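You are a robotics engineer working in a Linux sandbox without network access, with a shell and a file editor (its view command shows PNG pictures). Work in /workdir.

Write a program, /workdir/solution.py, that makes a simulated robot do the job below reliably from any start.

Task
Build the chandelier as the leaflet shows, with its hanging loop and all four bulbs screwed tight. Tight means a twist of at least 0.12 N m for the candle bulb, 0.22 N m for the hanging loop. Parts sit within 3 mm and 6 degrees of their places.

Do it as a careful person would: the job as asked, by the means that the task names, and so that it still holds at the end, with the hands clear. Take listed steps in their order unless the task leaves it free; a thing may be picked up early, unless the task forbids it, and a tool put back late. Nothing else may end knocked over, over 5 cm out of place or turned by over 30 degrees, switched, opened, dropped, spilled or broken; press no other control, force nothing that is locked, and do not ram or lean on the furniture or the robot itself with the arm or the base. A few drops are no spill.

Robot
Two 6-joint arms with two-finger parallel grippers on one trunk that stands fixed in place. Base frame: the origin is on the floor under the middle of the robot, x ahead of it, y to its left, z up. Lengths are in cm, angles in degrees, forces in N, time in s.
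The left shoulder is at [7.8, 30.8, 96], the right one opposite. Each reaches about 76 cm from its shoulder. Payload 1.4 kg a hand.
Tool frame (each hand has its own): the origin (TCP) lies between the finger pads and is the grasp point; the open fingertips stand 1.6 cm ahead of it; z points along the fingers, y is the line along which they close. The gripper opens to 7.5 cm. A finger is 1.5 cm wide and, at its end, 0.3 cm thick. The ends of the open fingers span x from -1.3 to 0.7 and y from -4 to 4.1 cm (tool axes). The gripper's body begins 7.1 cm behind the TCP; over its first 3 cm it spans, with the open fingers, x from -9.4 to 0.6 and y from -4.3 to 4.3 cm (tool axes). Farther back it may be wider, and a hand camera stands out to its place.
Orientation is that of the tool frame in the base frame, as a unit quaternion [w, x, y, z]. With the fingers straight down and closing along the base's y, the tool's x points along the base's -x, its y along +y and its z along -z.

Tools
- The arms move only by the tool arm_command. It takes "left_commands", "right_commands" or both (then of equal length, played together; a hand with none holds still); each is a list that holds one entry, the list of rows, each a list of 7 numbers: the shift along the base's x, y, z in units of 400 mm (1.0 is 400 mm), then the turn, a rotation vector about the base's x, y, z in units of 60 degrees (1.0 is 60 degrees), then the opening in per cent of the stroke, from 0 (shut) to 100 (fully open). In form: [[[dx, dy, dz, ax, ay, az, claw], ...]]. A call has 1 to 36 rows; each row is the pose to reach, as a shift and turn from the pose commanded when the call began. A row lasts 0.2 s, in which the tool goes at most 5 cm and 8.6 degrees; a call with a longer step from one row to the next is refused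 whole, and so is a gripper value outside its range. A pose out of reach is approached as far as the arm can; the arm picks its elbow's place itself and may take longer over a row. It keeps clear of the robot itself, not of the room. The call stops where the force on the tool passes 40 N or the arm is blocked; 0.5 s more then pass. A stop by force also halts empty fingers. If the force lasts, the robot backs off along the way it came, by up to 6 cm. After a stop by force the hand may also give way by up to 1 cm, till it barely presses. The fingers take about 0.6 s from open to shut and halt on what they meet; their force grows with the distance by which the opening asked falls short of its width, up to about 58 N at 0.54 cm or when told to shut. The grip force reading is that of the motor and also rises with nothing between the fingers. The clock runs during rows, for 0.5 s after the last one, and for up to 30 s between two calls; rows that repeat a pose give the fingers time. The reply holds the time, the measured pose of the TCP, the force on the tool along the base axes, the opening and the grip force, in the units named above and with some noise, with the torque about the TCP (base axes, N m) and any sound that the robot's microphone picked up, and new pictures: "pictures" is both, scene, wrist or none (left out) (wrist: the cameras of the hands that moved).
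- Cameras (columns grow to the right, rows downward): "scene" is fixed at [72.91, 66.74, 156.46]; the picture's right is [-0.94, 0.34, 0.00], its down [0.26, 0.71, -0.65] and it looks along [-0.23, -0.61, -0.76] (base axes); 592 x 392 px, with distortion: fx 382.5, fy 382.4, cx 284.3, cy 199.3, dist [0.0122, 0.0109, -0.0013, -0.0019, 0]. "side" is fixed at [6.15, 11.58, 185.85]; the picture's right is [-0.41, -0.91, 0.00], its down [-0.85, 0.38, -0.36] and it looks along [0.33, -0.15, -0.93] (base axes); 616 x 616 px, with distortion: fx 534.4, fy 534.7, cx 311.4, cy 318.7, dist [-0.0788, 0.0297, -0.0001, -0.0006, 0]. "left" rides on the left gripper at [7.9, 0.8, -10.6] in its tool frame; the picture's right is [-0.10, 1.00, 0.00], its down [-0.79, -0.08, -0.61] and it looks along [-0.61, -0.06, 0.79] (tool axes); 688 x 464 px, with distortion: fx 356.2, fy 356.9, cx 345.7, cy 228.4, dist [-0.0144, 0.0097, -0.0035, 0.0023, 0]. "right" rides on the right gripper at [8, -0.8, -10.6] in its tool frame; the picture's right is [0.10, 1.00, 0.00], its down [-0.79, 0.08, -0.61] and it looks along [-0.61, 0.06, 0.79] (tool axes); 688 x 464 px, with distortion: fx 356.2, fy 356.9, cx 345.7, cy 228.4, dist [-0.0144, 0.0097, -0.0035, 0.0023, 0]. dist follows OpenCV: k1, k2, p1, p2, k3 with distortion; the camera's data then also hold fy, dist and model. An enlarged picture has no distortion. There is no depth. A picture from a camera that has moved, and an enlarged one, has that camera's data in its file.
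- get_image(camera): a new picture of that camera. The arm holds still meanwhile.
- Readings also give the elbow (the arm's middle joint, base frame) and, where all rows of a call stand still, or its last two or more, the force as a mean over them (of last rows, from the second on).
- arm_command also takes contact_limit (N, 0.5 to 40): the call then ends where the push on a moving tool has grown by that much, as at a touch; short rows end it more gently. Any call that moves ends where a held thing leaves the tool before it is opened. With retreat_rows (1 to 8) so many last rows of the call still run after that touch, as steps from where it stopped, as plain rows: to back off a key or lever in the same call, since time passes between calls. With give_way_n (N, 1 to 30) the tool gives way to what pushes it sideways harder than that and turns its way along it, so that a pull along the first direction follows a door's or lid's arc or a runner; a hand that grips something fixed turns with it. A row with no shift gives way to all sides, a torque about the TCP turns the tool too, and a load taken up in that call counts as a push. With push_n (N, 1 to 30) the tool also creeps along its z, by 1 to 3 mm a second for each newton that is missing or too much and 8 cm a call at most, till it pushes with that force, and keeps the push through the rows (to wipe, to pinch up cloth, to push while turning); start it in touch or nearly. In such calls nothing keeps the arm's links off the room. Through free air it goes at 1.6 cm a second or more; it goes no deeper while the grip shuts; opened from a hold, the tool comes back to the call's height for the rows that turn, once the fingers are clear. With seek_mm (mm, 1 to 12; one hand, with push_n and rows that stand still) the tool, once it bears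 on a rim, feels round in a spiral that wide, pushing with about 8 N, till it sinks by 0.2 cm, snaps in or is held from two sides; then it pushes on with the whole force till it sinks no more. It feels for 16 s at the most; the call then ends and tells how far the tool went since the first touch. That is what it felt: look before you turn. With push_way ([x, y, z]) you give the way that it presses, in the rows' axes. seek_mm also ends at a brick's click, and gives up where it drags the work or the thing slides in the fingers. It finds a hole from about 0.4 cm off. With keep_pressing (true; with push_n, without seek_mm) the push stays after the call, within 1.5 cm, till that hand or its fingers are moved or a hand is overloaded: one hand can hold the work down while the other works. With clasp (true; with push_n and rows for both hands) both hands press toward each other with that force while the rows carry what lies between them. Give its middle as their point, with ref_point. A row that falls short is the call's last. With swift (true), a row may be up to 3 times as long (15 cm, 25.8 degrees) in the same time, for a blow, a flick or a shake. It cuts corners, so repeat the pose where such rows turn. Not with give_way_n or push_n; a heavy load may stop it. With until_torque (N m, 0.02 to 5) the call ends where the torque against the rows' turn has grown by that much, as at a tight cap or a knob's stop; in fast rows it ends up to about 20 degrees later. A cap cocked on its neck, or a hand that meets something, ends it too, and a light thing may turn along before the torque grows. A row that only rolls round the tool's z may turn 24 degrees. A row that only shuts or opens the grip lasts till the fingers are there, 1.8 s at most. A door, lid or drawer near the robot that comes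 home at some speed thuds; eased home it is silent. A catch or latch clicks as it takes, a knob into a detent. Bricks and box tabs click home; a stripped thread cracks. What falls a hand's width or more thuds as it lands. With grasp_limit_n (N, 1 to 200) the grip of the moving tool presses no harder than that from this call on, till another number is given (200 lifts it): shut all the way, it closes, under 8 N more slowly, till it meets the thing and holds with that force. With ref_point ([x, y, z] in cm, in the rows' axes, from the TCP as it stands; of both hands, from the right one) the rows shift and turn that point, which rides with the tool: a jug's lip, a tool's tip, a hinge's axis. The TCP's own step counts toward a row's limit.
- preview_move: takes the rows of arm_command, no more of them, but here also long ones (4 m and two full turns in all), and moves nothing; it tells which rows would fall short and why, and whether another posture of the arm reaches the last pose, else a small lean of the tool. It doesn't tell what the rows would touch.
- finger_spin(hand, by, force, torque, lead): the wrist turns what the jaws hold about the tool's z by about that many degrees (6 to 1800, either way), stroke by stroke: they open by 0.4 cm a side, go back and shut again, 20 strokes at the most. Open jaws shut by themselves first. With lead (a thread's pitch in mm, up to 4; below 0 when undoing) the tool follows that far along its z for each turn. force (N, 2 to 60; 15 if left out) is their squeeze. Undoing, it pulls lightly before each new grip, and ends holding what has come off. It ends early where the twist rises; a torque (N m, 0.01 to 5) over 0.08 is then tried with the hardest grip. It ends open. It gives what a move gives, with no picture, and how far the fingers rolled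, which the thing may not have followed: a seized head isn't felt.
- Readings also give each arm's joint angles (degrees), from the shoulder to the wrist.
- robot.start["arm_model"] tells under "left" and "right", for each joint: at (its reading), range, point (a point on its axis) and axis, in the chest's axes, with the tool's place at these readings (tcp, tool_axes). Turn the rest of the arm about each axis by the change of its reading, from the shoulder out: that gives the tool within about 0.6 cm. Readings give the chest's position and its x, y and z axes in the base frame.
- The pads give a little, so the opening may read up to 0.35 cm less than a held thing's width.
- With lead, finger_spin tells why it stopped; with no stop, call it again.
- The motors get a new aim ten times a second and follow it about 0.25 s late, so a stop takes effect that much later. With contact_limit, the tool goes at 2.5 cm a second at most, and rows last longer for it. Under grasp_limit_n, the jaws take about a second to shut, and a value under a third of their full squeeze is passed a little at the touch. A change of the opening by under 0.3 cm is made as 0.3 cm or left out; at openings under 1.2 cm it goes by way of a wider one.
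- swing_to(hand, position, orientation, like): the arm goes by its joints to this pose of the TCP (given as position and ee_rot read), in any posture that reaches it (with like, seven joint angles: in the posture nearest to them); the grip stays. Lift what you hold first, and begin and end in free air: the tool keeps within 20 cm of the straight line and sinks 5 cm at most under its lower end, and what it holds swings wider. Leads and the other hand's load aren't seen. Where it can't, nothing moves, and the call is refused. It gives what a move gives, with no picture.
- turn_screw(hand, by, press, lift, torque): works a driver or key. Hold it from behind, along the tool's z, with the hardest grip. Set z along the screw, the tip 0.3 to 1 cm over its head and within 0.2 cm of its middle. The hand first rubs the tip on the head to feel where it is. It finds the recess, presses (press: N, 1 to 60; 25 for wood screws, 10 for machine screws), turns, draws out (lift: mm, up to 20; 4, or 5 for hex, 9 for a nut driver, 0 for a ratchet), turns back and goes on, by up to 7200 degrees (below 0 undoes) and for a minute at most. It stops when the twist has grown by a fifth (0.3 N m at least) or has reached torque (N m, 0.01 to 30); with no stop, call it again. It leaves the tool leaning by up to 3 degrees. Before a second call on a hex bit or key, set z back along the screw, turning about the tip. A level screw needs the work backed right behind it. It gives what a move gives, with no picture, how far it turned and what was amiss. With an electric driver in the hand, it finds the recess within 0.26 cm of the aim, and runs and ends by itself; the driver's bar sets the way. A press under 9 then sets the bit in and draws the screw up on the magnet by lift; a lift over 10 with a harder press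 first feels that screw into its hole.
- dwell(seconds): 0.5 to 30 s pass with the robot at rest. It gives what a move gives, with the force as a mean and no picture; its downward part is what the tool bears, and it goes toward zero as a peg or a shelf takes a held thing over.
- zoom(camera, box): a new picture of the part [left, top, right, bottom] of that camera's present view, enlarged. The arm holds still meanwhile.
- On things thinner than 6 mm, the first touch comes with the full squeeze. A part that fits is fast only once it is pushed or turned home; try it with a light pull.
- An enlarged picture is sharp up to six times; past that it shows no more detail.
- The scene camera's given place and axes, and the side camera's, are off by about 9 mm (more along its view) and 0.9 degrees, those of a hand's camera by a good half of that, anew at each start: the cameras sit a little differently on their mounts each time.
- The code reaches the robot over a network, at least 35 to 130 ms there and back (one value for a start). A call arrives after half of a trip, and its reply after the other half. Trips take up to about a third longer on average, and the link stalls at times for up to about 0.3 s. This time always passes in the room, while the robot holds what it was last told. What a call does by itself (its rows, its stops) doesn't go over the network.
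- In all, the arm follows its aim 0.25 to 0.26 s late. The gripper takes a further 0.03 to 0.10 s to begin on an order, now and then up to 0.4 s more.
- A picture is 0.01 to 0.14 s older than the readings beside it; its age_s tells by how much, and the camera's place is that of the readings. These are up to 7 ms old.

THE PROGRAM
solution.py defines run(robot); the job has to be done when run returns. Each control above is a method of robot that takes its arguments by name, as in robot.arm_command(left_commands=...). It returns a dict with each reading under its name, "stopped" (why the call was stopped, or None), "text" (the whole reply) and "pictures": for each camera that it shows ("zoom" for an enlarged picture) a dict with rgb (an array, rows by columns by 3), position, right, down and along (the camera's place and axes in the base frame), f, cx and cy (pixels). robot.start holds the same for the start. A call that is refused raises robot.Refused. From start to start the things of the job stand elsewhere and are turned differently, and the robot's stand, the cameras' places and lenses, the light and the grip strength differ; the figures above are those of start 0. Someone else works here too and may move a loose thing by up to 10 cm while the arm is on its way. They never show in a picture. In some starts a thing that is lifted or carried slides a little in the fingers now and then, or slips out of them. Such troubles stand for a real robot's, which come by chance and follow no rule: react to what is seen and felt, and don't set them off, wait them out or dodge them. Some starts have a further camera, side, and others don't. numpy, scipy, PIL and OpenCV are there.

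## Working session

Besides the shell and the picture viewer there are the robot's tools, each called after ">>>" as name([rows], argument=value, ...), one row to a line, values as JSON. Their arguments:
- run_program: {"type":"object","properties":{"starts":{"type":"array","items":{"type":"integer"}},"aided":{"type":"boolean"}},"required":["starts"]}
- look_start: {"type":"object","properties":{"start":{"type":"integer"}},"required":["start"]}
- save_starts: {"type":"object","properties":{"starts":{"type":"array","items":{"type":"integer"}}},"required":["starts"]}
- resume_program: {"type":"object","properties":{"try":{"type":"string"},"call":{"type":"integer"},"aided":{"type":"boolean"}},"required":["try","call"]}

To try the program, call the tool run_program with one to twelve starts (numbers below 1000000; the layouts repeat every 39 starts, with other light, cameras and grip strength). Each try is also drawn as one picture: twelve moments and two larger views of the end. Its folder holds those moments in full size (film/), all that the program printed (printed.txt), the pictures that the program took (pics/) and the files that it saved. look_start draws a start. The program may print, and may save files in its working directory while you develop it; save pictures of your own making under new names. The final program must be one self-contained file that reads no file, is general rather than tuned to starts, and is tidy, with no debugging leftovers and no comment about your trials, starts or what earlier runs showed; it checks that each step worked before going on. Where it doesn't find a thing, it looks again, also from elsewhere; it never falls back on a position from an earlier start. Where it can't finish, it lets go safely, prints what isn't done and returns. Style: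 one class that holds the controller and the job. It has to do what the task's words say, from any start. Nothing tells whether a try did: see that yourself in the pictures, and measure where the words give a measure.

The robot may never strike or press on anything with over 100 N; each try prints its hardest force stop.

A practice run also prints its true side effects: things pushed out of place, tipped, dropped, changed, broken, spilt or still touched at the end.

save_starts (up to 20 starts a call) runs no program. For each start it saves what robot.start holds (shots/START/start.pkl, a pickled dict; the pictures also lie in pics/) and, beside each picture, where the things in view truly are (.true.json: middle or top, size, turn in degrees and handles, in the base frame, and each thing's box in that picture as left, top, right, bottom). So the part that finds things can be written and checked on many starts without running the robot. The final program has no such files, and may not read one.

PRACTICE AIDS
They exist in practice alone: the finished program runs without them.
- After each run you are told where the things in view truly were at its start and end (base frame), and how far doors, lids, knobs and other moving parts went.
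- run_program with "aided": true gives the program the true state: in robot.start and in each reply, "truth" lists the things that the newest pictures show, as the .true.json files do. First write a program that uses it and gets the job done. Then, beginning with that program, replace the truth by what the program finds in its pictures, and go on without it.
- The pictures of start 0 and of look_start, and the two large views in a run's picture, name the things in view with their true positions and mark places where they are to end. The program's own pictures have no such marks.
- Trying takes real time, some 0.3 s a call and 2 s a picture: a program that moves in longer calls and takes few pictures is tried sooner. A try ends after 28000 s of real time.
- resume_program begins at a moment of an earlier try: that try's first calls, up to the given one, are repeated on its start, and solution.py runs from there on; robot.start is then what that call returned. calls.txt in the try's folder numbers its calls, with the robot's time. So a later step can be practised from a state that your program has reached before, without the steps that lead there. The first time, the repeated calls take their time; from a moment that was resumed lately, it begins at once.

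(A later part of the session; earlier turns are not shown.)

```bash
cd /workdir; ls; ls src dev runs; wc -l src/* dev/*.py
```

```text
dev
pics
runs
shots
solution.py
src
start0
dev:
CAL.pkl
P.json
P2.json
__pycache__
base.py
cal1.pkl
cal1.py
cal1b.pkl
cal2.py
cal3.py
cal4.py
e1.py
e10.py
e11.py
e12.py
e2.py
e3.py
e4.py
e5.py
e6.py
e7.py
e8.py
e9.py
fr1.py
h1.py
h2.py
h3.py
kin0.py
lib.py
m1.png
m2.png
meas1.pkl
meas1.py
mont.py
shapes0.py
t1.py
t2.py
t3.py
t4.py
t5.py
vis.py

runs:
002_start0
004_start0
005_start0
005_start11
005_start6
006_start0
007_start0
008_start0
009_start0
010_start0
011_start0
012_start0
013_start0
014_start0
015_start0
016_start0
017_start0
018_start0
019_start0

src:
a_geom.py
b_shape.py
c_see.py
d_arm.py
   73 src/a_geom.py
  136 src/b_shape.py
  138 src/c_see.py
  110 src/d_arm.py
  130 dev/base.py
   49 dev/cal1.py
   32 dev/cal2.py
   43 dev/cal3.py
   24 dev/cal4.py
   27 dev/e1.py
   23 dev/e10.py
   18 dev/e11.py
   18 dev/e12.py
   33 dev/e2.py
   54 dev/e3.py
   15 dev/e4.py
   27 dev/e5.py
   11 dev/e6.py
   27 dev/e7.py
   20 dev/e8.py
   18 dev/e9.py
   23 dev/fr1.py
   22 dev/h1.py
    8 dev/h2.py
   52 dev/h3.py
   26 dev/kin0.py
   66 dev/lib.py
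   64 dev/meas1.py
   18 dev/mont.py
   37 dev/shapes0.py
   16 dev/t1.py
   10 dev/t2.py
   16 dev/t3.py
    4 dev/t4.py
   37 dev/t5.py
   19 dev/vis.py
 1444 total
```

```bash
cd /workdir; cat src/a_geom.py src/b_shape.py src/c_see.py src/d_arm.py
```

```text
import itertools
from types import SimpleNamespace as Record

import cv2
import numpy as np
from scipy.spatial import ConvexHull
from scipy.spatial.transform import Rotation

# ---------------------------------------------------------------- poses

X, Y, Z = np.eye(3)
DOWN = np.diag([-1.0, 1.0, -1.0])


def turn(vector):
    """Rotation matrix of a rotation vector in degrees."""
    return cv2.Rodrigues(np.radians(np.asarray(vector, float)))[0]


def turn_of(matrix):
    """Rotation vector in degrees of a rotation matrix."""
    return np.degrees(Rotation.from_matrix(matrix[:3, :3]).as_rotvec())


def pose(place=(0, 0, 0), axes=None):
    result = np.eye(4)
    result[:3, 3] = place
    if axes is not None:
        result[:3, :3] = axes
    return result


def inverse(frame):
    return pose(-frame[:3, :3].T @ frame[:3, 3], frame[:3, :3].T)


def carry(frame, points):
    return np.asarray(points, float) @ frame[:3, :3].T + frame[:3, 3]


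def nudge(frame, step):
    """Shift a frame by step[:3] and turn it about its own origin by step[3:], both in outer axes."""
    return pose(frame[:3, 3] + step[:3], turn(step[3:]) @ frame[:3, :3])


def gap(frame, reference):
    """The step that nudges the reference onto the frame."""
    return np.r_[frame[:3, 3] - reference[:3, 3], turn_of(frame[:3, :3] @ reference[:3, :3].T)]


def length(vector):
    return float(np.linalg.norm(vector))


def unit(vectors):
    vectors = np.asarray(vectors, float)
    return vectors / np.maximum(np.linalg.norm(vectors, axis=-1, keepdims=True), 1e-12)


def heading(vector):
    return float(np.degrees(np.arctan2(vector[1], vector[0])))


def wrap(angle, period=360.0):
    return (angle + period / 2) % period - period / 2


def swing(start, end):
    """The least rotation that takes one direction to another."""
    axis = np.cross(start, end)
    return turn(unit(axis) * np.degrees(np.arctan2(length(axis), np.dot(start, end))))


# ---------------------------------------------------------------- shapes

CELL = 0.025


def ring(radius, z, count=None):
    """Edge samples (point, tangent, way out of the material) of a circle about z."""
    count = count or int(np.clip(round(radius) * 12 + 24, 28, 84))
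    angle = np.arange(count) * 2 * np.pi / count
    out = np.c_[np.cos(angle), np.sin(angle), np.zeros(count)]
    return np.c_[radius * out + z * Z, np.cross(Z, out), out]


def line(start, end, out, count):
    share = (np.arange(count)[:, None] + 0.7) / (count + 0.4)
    start, end = np.asarray(start, float), np.asarray(end, float)
    return np.c_[start + share * (end - start), np.tile(np.r_[unit(end - start), out], (count, 1))]


def lathe(profile, creases, frame=None):
    """A solid of revolution. Its (r, z) profile runs anticlockwise; creases number its sharp corners."""
    frame = np.eye(4) if frame is None else frame
    profile = np.array(profile, float)
    sides = np.roll(profile, -1, 0) - profile
    normals = unit(np.c_[sides[:, 1], -sides[:, 0]])
    edges, flanks = [np.zeros((0, 9))], []
    for i in creases:
        edge = ring(*profile[i])
        out = unit(normals[i] + normals[i - 1])
        edge[:, 6:] = out[0] * edge[:, 6:] + out[1] * Z
        edges.append(edge)
    for corner, side, normal in zip(profile, sides, normals):
        if abs(normal[0]) > 0.2 and corner[0] + side[0] / 2 > 1e-6:
            count = int(np.clip(round(length(side) * 3), 1, 24))
            flanks += [np.r_[corner + side * (k + 0.5) / count, normal] for k in range(count)]
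    for i in set(range(len(profile))) - set(creases):
        bend = np.degrees(np.arcsin(normals[i - 1, 0] * normals[i, 1] - normals[i - 1, 1] * normals[i, 0]))
        if profile[i, 0] > 0.2 and 6 < bend < 50:
            shares = np.linspace(0, 1, int(bend / 3) + 2)[1:-1]
            flanks += [np.r_[profile[i], unit(normals[i - 1] * (1 - k) + normals[i] * k)] for k in shares]
    low = profile[:, 1].min() - 2 * CELL
    cells = (profile - [0, low]) / CELL
    mask = np.zeros((int(cells[:, 1].max()) + 4, int(cells[:, 0].max()) + 4), np.uint8)
    cv2.fillPoly(mask, [np.round(cells * 16).astype(np.int32)], 1, shift=4)
    edges = np.vstack(edges)
    edges = np.c_[carry(frame, edges[:, :3]), edges[:, 3:6] @ frame[:3, :3].T, edges[:, 6:] @ frame[:3, :3].T]
    body = Record(frame=frame, back=inverse(frame), flanks=np.array(flanks), low=low, mask=mask > 0, profile=profile)
    return Record(edges=edges, lathes=[body], hulls=[])


def hull(corners):
    """A convex solid that hides and bumps, without edges to look for."""
    corners = np.array(corners, float)
    planes = ConvexHull(corners).equations
    planes = planes[np.unique(planes.round(4), axis=0, return_index=True)[1]]
    return Record(edges=np.zeros((0, 9)), lathes=[], hulls=[Record(planes=planes, corners=corners)])


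def box(low, high, spacing=0.4):
    corners = np.array(list(itertools.product(*zip(low, high))), float)
    signs = np.array(list(itertools.product((-1, 1), repeat=3)))
    edges = []
    for a, b in itertools.combinations(range(8), 2):
        if np.abs(signs[a] - signs[b]).sum() == 2:
            count = int(np.clip(round(length(corners[a] - corners[b]) / spacing), 3, 24))
            edges.append(line(corners[a], corners[b], unit(signs[a] + signs[b]), count))
    return Record(edges=np.vstack(edges), lathes=[], hulls=hull(corners).hulls)


def marks(*edges, frame=None):
    """Edges drawn on a face: the rim of a pocket or a change of colour."""
    frame = np.eye(4) if frame is None else frame
    edges = np.vstack(edges)
    edges = np.c_[carry(frame, edges[:, :3]), edges[:, 3:6] @ frame[:3, :3].T, edges[:, 6:] @ frame[:3, :3].T]
    return Record(edges=edges, lathes=[], hulls=[])


def union(*shapes):
    return Record(edges=np.vstack([s.edges for s in shapes]),
                  lathes=[body for s in shapes for body in s.lathes],
                  hulls=[body for s in shapes for body in s.hulls])


def hides(shape, points, eye):
    """Which points the shape hides from the eye, all in the shape's frame."""
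    hidden = np.zeros(len(points), bool)
    for body in shape.hulls:
        depth = points @ body.planes[:, :3].T + body.planes[:, 3]
        rate = (eye - points) @ body.planes[:, :3].T
        cross = -depth / np.where(np.abs(rate) < 1e-9, 1e-9, rate)
        hidden |= np.where(rate < 0, cross, 0).max(1).clip(0) < np.where(rate >= 0, cross, 1).min(1).clip(None, 1)
    for body in shape.lathes:
        start = carry(body.back, points)
        way = unit(carry(body.back, eye) - start)
        radius, height = body.mask.shape[1] * CELL, body.mask.shape[0] * CELL
        flat = np.maximum((way[:, :2] ** 2).sum(1), 1e-9)
        nearest = -(start[:, :2] * way[:, :2]).sum(1) / flat
        inside = radius ** 2 - ((start[:, :2] + nearest[:, None] * way[:, :2]) ** 2).sum(1)
        half = np.sqrt(np.maximum(inside, 0) / flat)
        slope = np.where(np.abs(way[:, 2]) < 1e-9, 1e-9, way[:, 2])
        ends = np.sort((body.low + np.array([0, height]) - start[:, 2:]) / slope[:, None], 1)
        enter = np.maximum(np.maximum(nearest - half, ends[:, 0]), 0)
        leave = np.minimum(nearest + half, ends[:, 1])
        some = np.flatnonzero((leave > enter) & ~hidden)
        along = enter[some, None] + (leave - enter)[some, None] * np.linspace(0.01, 0.99, 40)
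        probe = start[some, None] + along[..., None] * way[some, None]
        column = np.minimum(np.hypot(probe[..., 0], probe[..., 1]) / CELL + 0.5, body.mask.shape[1] - 1).astype(int)
        row = np.clip((probe[..., 2] - body.low) / CELL + 0.5, 0, body.mask.shape[0] - 1).astype(int)
        hidden[some] = body.mask[row, column].any(1)
    return hidden


def contour(shape, eye):
    """Points on the shape's edges and outline, the normals of their planes of sight, and which are seen."""
    edges = shape.edges
    points, outs = [edges[:, :3]], [edges[:, 6:]]
    normals = [unit(np.cross(edges[:, 3:6], edges[:, :3] - eye))]
    valid = [np.ones(len(edges), bool)]
    for body in shape.lathes:
        local = carry(body.back, eye)
        r, z, nr, nz = body.flanks.T
        cosine = (nr * r - nz * (local[2] - z)) / (nr * max(length(local[:2]), 1e-6))
        for sign in (1, -1):
            angle = np.arctan2(local[1], local[0]) + sign * np.arccos(np.clip(cosine, -1, 1))
            c, s = np.cos(angle), np.sin(angle)
            normal = np.c_[nr * c, nr * s, nz] @ body.frame[:3, :3].T
            points.append(carry(body.frame, np.c_[r * c, r * s, z]))
            normals.append(normal)
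            outs.append(normal)
            valid.append(np.abs(cosine) < 0.98)
    points, normals, outs, valid = map(np.concatenate, (points, normals, outs, valid))
    normals *= np.where((normals * outs).sum(1) < 0, -1, 1)[:, None]
    valid[valid] = ~hides(shape, (points + 0.05 * outs)[valid], eye)
    return points, normals, valid


# ---------------------------------------------------------------- pictures

CHANNELS = np.array([[0.33, 0.45, 0.22], [0.9, -0.9, 0.0], [0.4, 0.4, -0.8]], np.float32)


def view_of(picture):
    """A picture as an ideal pinhole view in lightness and two colour differences."""
    rgb = picture["rgb"]
    f, cx, cy = picture["f"], picture["cx"], picture["cy"]
    if picture.get("dist") is not None:
        lens = np.array([[f, 0, cx], [0, picture.get("fy", f), cy], [0, 0, 1]])
        ideal = np.array([[f, 0, cx], [0, f, cy], [0, 0, 1]])
        maps = cv2.initUndistortRectifyMap(lens, np.array(picture["dist"], float), None, ideal,
                                           rgb.shape[1::-1], cv2.CV_32FC1)
        rgb = cv2.remap(rgb, *maps, cv2.INTER_CUBIC, borderMode=cv2.BORDER_REPLICATE)
    u, _, v = np.linalg.svd(np.array([picture["right"], picture["down"], picture["along"]], float).T)
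    tones = cv2.GaussianBlur(rgb.astype(np.float32), (0, 0), 0.8) @ CHANNELS.T
    return Record(rgb=rgb, tones=tones, f=f, centre=np.array([cx, cy]), size=np.array(rgb.shape[1::-1]),
                  frame=pose(picture["position"], u @ v), blockers=[], maps={})


def project(view, points):
    """Pixels and depths of points given in the frame that the view's pose is given in."""
    local = carry(inverse(view.frame), points)
    depth = np.maximum(local[..., 2], 0.5)
    return view.centre + view.f * local[..., :2] / depth[..., None], local[..., 2]


def ground(view, pixels, z):
    """Where the rays through the pixels come down to the height z."""
    pixels = np.asarray(pixels, float)
    rays = np.concatenate([(pixels - view.centre) / view.f, np.ones(pixels.shape[:-1] + (1,))], -1)
    rays = rays @ view.frame[:3, :3].T
    eye = view.frame[:3, 3]
    return eye + rays * ((z - eye[2]) / np.minimum(rays[..., 2:], -1e-3))


def in_sight(view, points, own=None, border=4):
    """Which points lie in the picture and behind none of the view's blockers."""
    pixels, depth = project(view, points)
    seen = (depth > 2) & (pixels > border).all(1) & (pixels < view.size - 1 - border).all(1)
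    for blocker in view.blockers:
        if blocker is not own and seen.any():
            back = inverse(blocker.frame)
            seen[seen] = ~hides(blocker.shape, carry(back, points[seen]), carry(back, view.frame[:3, 3]))
    return seen


def outline(view, shape, frame, own=None):
    """The visible edge samples of a shape at a pose: their places in the shape, pixels and normals."""
    points, normals, valid = contour(shape, carry(inverse(frame), view.frame[:3, 3]))
    valid[valid] = in_sight(view, carry(frame, points[valid]), own)
    pixels, depth = project(view, carry(frame, points[valid]))
    across = unit((normals[valid] @ frame[:3, :3].T @ view.frame[:3, :3])[:, :2])
    return Record(points=points[valid], pixels=pixels, across=across, depth=depth, valid=valid)


def sample(image, pixels):
    pixels = np.asarray(pixels, np.float32)
    return cv2.remap(image, pixels[..., 0], pixels[..., 1], cv2.INTER_LINEAR, borderMode=cv2.BORDER_REPLICATE)


def snap(view, drawn, reach):
    """For each drawn sample, the offset to the likeliest edge within reach (pixels) and its clearness (0 to 1)."""
    stride = max(0.5, reach / 10)
    count = int(np.ceil(reach / stride)) + 2
    offsets = np.arange(-count, count + 1) * stride
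    tones = blurred(view, stride * 0.9)
    pixels = drawn.pixels[:, None] + offsets[None, :, None] * drawn.across[:, None]
    along = (drawn.across @ [[0, 1], [-1, 0]])[:, None] * max(1.5, stride * 1.5)
    profile = (sample(tones, pixels) + sample(tones, pixels + along) + sample(tones, pixels - along)) / 3
    slope = np.linalg.norm(profile[:, 2:] - profile[:, :-2], axis=2) / (2 * stride)
    clear = slope * max(1.0, stride) / (profile[:, 1:-1, 0] + 40) / 0.02
    clear = clear ** 2 / (1 + clear ** 2)
    middle = slope[:, 1:-1]
    peaks = (middle >= slope[:, 2:]) & (middle > slope[:, :-2])
    nearness = np.exp(-0.5 * (offsets[2:-2] / (0.6 * reach)) ** 2)
    best = (peaks * np.sqrt(middle) * clear[:, 1:-1] * nearness).argmax(1)
    rows = np.arange(len(best))
    before, at, after = slope[rows, best], slope[rows, best + 1], slope[rows, best + 2]
    fraction = np.clip(0.5 * (before - after) / np.minimum(before - 2 * at + after, -1e-6), -0.5, 0.5)
    return offsets[best + 2] + fraction * stride, clear[rows, best + 1] * peaks[rows, best]


def blurred(view, sigma):
    level = int(round(np.log2(max(sigma, 0.5))))
    if level < 0:
        return view.tones
    if level not in view.maps:
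        view.maps[level] = cv2.GaussianBlur(view.tones, (0, 0), 2.0 ** level)
    return view.maps[level]


def edge_maps(view, shrink):
    """How clear an edge the shrunken picture has at each pixel, for eight directions."""
    key = ("edges", shrink)
    if key not in view.maps:
        tones = view.tones
        if shrink > 1:
            tones = cv2.resize(tones, None, fx=1 / shrink, fy=1 / shrink, interpolation=cv2.INTER_AREA)
        dx, dy = (cv2.Sobel(tones, cv2.CV_32F, k, 1 - k) / 8 / (tones[..., :1] + 40) for k in (1, 0))
        xx, xy, yy = (dx * dx).sum(2), (dx * dy).sum(2), (dy * dy).sum(2)
        power = xx + yy + 1e-9
        clear = power / (power + 0.025 ** 2)
        maps = []
        for angle in np.arange(8) * np.pi / 8:
            c, s = np.float32(np.cos(angle)), np.float32(np.sin(angle))
            agree = (c * c * xx + 2 * c * s * xy + s * s * yy) / power
            maps.append(clear * (agree ** 4 - 0.27))
        view.maps[key] = np.array(maps)
    return view.maps[key]


def slide(view, drawn, reach, shrink):
    """The shift in pixels that lays the drawn edges best on the picture's, and how well."""
    maps = edge_maps(view, shrink)
    reach = int(np.ceil(reach / shrink))
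    maps = np.pad(maps, ((0, 0), (reach + 1, reach + 1), (reach + 1, reach + 1)))
    cells = np.round((drawn.pixels + 0.5) / shrink + 0.5).astype(int)
    ways = np.round(np.arctan2(drawn.across[:, 1], drawn.across[:, 0]) / np.pi * 8).astype(int) % 8
    side = 2 * reach + 1
    score = np.zeros((side, side), np.float32)
    for (u, v), way in zip(cells, ways):
        score += maps[way, v:v + side, u:u + side]
    away = np.hypot(*np.mgrid[-reach:reach + 1, -reach:reach + 1]) / reach
    score = score / len(cells) * (1 - 0.2 * away ** 2)
    v, u = np.unravel_index(score.argmax(), score.shape)
    return np.array([u - reach, v - reach], float) * shrink, float(score.max())


def leverage(view, points, across, pivot):
    """How far the samples move along their normals (pixels) for a nudge about the pivot."""
    local = carry(inverse(view.frame), points)
    pull = np.c_[across, -(across * local[:, :2]).sum(1) / local[:, 2]] * (view.f / local[:, 2:])
    pull = pull @ view.frame[:3, :3].T
    return np.c_[pull, np.radians(np.cross(points - pivot, pull))]


# ---------------------------------------------------------------- the arms

SIDE = {"left": 1, "right": -1}
OTHER = {"left": "right", "right": "left"}
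LOWEST = np.array([-148.0, -88.0, 24.0, -88.0, 2.0, -118.0])
HIGHEST = np.array([173.0, 118.0, 175.0, 88.0, 178.0, 118.0])
UPPER_ARM, FOREARM, WRIST, HAND = 26.4, np.array([24.5, 0.0, 6.0]), 7.41, np.array([4.4, 0.0, 16.62])
STROKE = 7.5
# The errors of an arm: joint zeros (6), shift (3) and tilt (2) of its foot, sag of the pitch joints (3),
# play of the first joint, shift (3) and turn (3) of the camera on its mount.
ERROR_MEAN = np.r_[np.zeros(11), 0.04, 0.1, 0.2, 0.135, np.zeros(6)]
ERROR_SPREAD = np.r_[0.5, 0.8, 1.2, 1.8, 1.4, 2.2, 0.8, 0.4, 0.5, 0.5, 1.2, 0.03, 0.1, 0.2, 0.02,
                     0.45, 0.45, 0.45, 0.35, 0.35, 0.35]


def about(axis, angles):
    """Rotation matrices about the x (0), y (1) or z (2) axis for an array of angles."""
    angles = np.radians(np.asarray(angles, float))
    result = np.zeros(angles.shape + (3, 3))
    i, j = (axis + 1) % 3, (axis + 2) % 3
    result[..., axis, axis] = 1
    result[..., i, i] = result[..., j, j] = np.cos(angles)
    result[..., j, i] = np.sin(angles)
    result[..., i, j] = -np.sin(angles)
    return result


def poses(places, axes):
    places, axes = np.asarray(places, float), np.asarray(axes, float)
    result = np.zeros(np.broadcast_shapes(places.shape[:-1], axes.shape[:-2]) + (4, 4))
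    result[..., :3, :3], result[..., :3, 3], result[..., 3, 3] = axes, places, 1
    return result


def foot(hand):
    return np.array([6.0, 30.0 * SIDE[hand], 96.0])


def links(hand, joints):
    """The frames of upper arm, forearm, wrist and tool for joint angles (any leading dimensions)."""
    q = np.moveaxis(np.asarray(joints, float), -1, 0)
    side = SIDE[hand]
    slew = about(2, -side * q[0])
    upper = slew @ about(1, q[1])
    fore = upper @ about(1, q[2] - 90)
    wrist = fore @ about(1, q[3] - 90)
    tool = wrist @ about(0, side * (q[4] - 90)) @ about(2, side * q[5]) @ DOWN
    shoulder = foot(hand) + 2.0 * slew[..., 0]
    elbow = shoulder + UPPER_ARM * upper[..., 2]
    pitch = elbow + fore @ FOREARM
    knuckle = pitch - WRIST * wrist[..., 2]
    return poses(shoulder, upper), poses(elbow, fore), poses(pitch, wrist), poses(knuckle + tool @ HAND, tool)


def joints_for(hand, tool):
    """Joint angles for tool poses; past the arm's reach the elbow's angle falls below its range."""
    side = SIDE[hand]
    knuckle = tool[..., :3, 3] - tool[..., :3, :3] @ HAND - foot(hand)
    slew = np.degrees(np.arctan2(knuckle[..., 1], knuckle[..., 0]))
    local = about(2, -slew) @ tool[..., :3, :3] @ DOWN
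    pitch = np.arctan2(local[..., 0, 2], local[..., 2, 2])
    yaw = -np.arcsin(np.clip(local[..., 1, 2], -1, 1))
    roll = np.arctan2(local[..., 1, 0], local[..., 1, 1])
    out = np.hypot(knuckle[..., 0], knuckle[..., 1]) - 2.0 + WRIST * np.sin(pitch)
    up = knuckle[..., 2] + WRIST * np.cos(pitch)
    span = np.hypot(out, up)
    cosine = (UPPER_ARM ** 2 + span ** 2 - FOREARM @ FOREARM) / (2 * UPPER_ARM * span)
    lean = np.arctan2(out, up) - np.arccos(np.clip(cosine, -1, 1))
    fore = np.arctan2(FOREARM[2], FOREARM[0]) - np.arctan2(up - UPPER_ARM * np.cos(lean), out - UPPER_ARM * np.sin(lean))
    angles = np.degrees([lean, fore - lean, pitch - fore, side * yaw, side * roll])
    return np.stack([-side * slew, angles[0], wrap(angles[1]) + 90, wrap(angles[2] + 90), angles[3] + 90, angles[4]], -1)


def joint_room(joints):
    return np.minimum(joints - LOWEST, HIGHEST - joints).min(-1)


def joint_errors(hand, joints, errors, play):
    """How far the joints truly stand from their readings."""
    upper, fore, wrist, tool = links(hand, joints)
    places = [frame[..., :3, 3] for frame in (upper, fore, wrist)] + [tool[..., :3, 3] - tool[..., :3, :3] @ (HAND - 3 * Z)]
    out = [(place * about(2, -SIDE[hand] * joints[..., 0])[..., 0]).sum(-1) * 0.098 for place in places]
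    masses = [(1.4, (out[0] + out[1]) / 2), (0.9, (out[1] + out[2]) / 2), (0.4, out[2]), (0.9, out[3])]
    result = np.zeros(np.shape(joints)) + errors[:6]
    result[..., 0] -= errors[14] * play
    for k, first in enumerate((0, 1, 3)):
        result[..., k + 1] += errors[11 + k] * sum(mass * (place - out[k]) for mass, place in masses[first:])
    return result


def foot_error(hand, errors):
    return nudge(pose(foot(hand)), np.r_[errors[6:11], 0]) @ pose(-foot(hand))


def true_tool(hand, joints, errors, play=0.0):
    """Where the tool truly is at these joint readings."""
    return foot_error(hand, errors) @ links(hand, joints + joint_errors(hand, joints, errors, play))[3]


def readings_for(hand, tool, errors, play=0.0):
    """The joint readings at which the tool truly has these poses."""
    joints = joints_for(hand, inverse(foot_error(hand, errors)) @ tool)
    return joints - joint_errors(hand, joints - errors[:6], errors, play)


def aim(yaw, tilt=0.0, lean=0.0):
    """Tool axes: fingers down, tilted forward along the heading yaw, and leant about that heading."""
    return about(2, yaw) @ about(0, lean) @ about(1, -np.asarray(tilt)) @ DOWN
```

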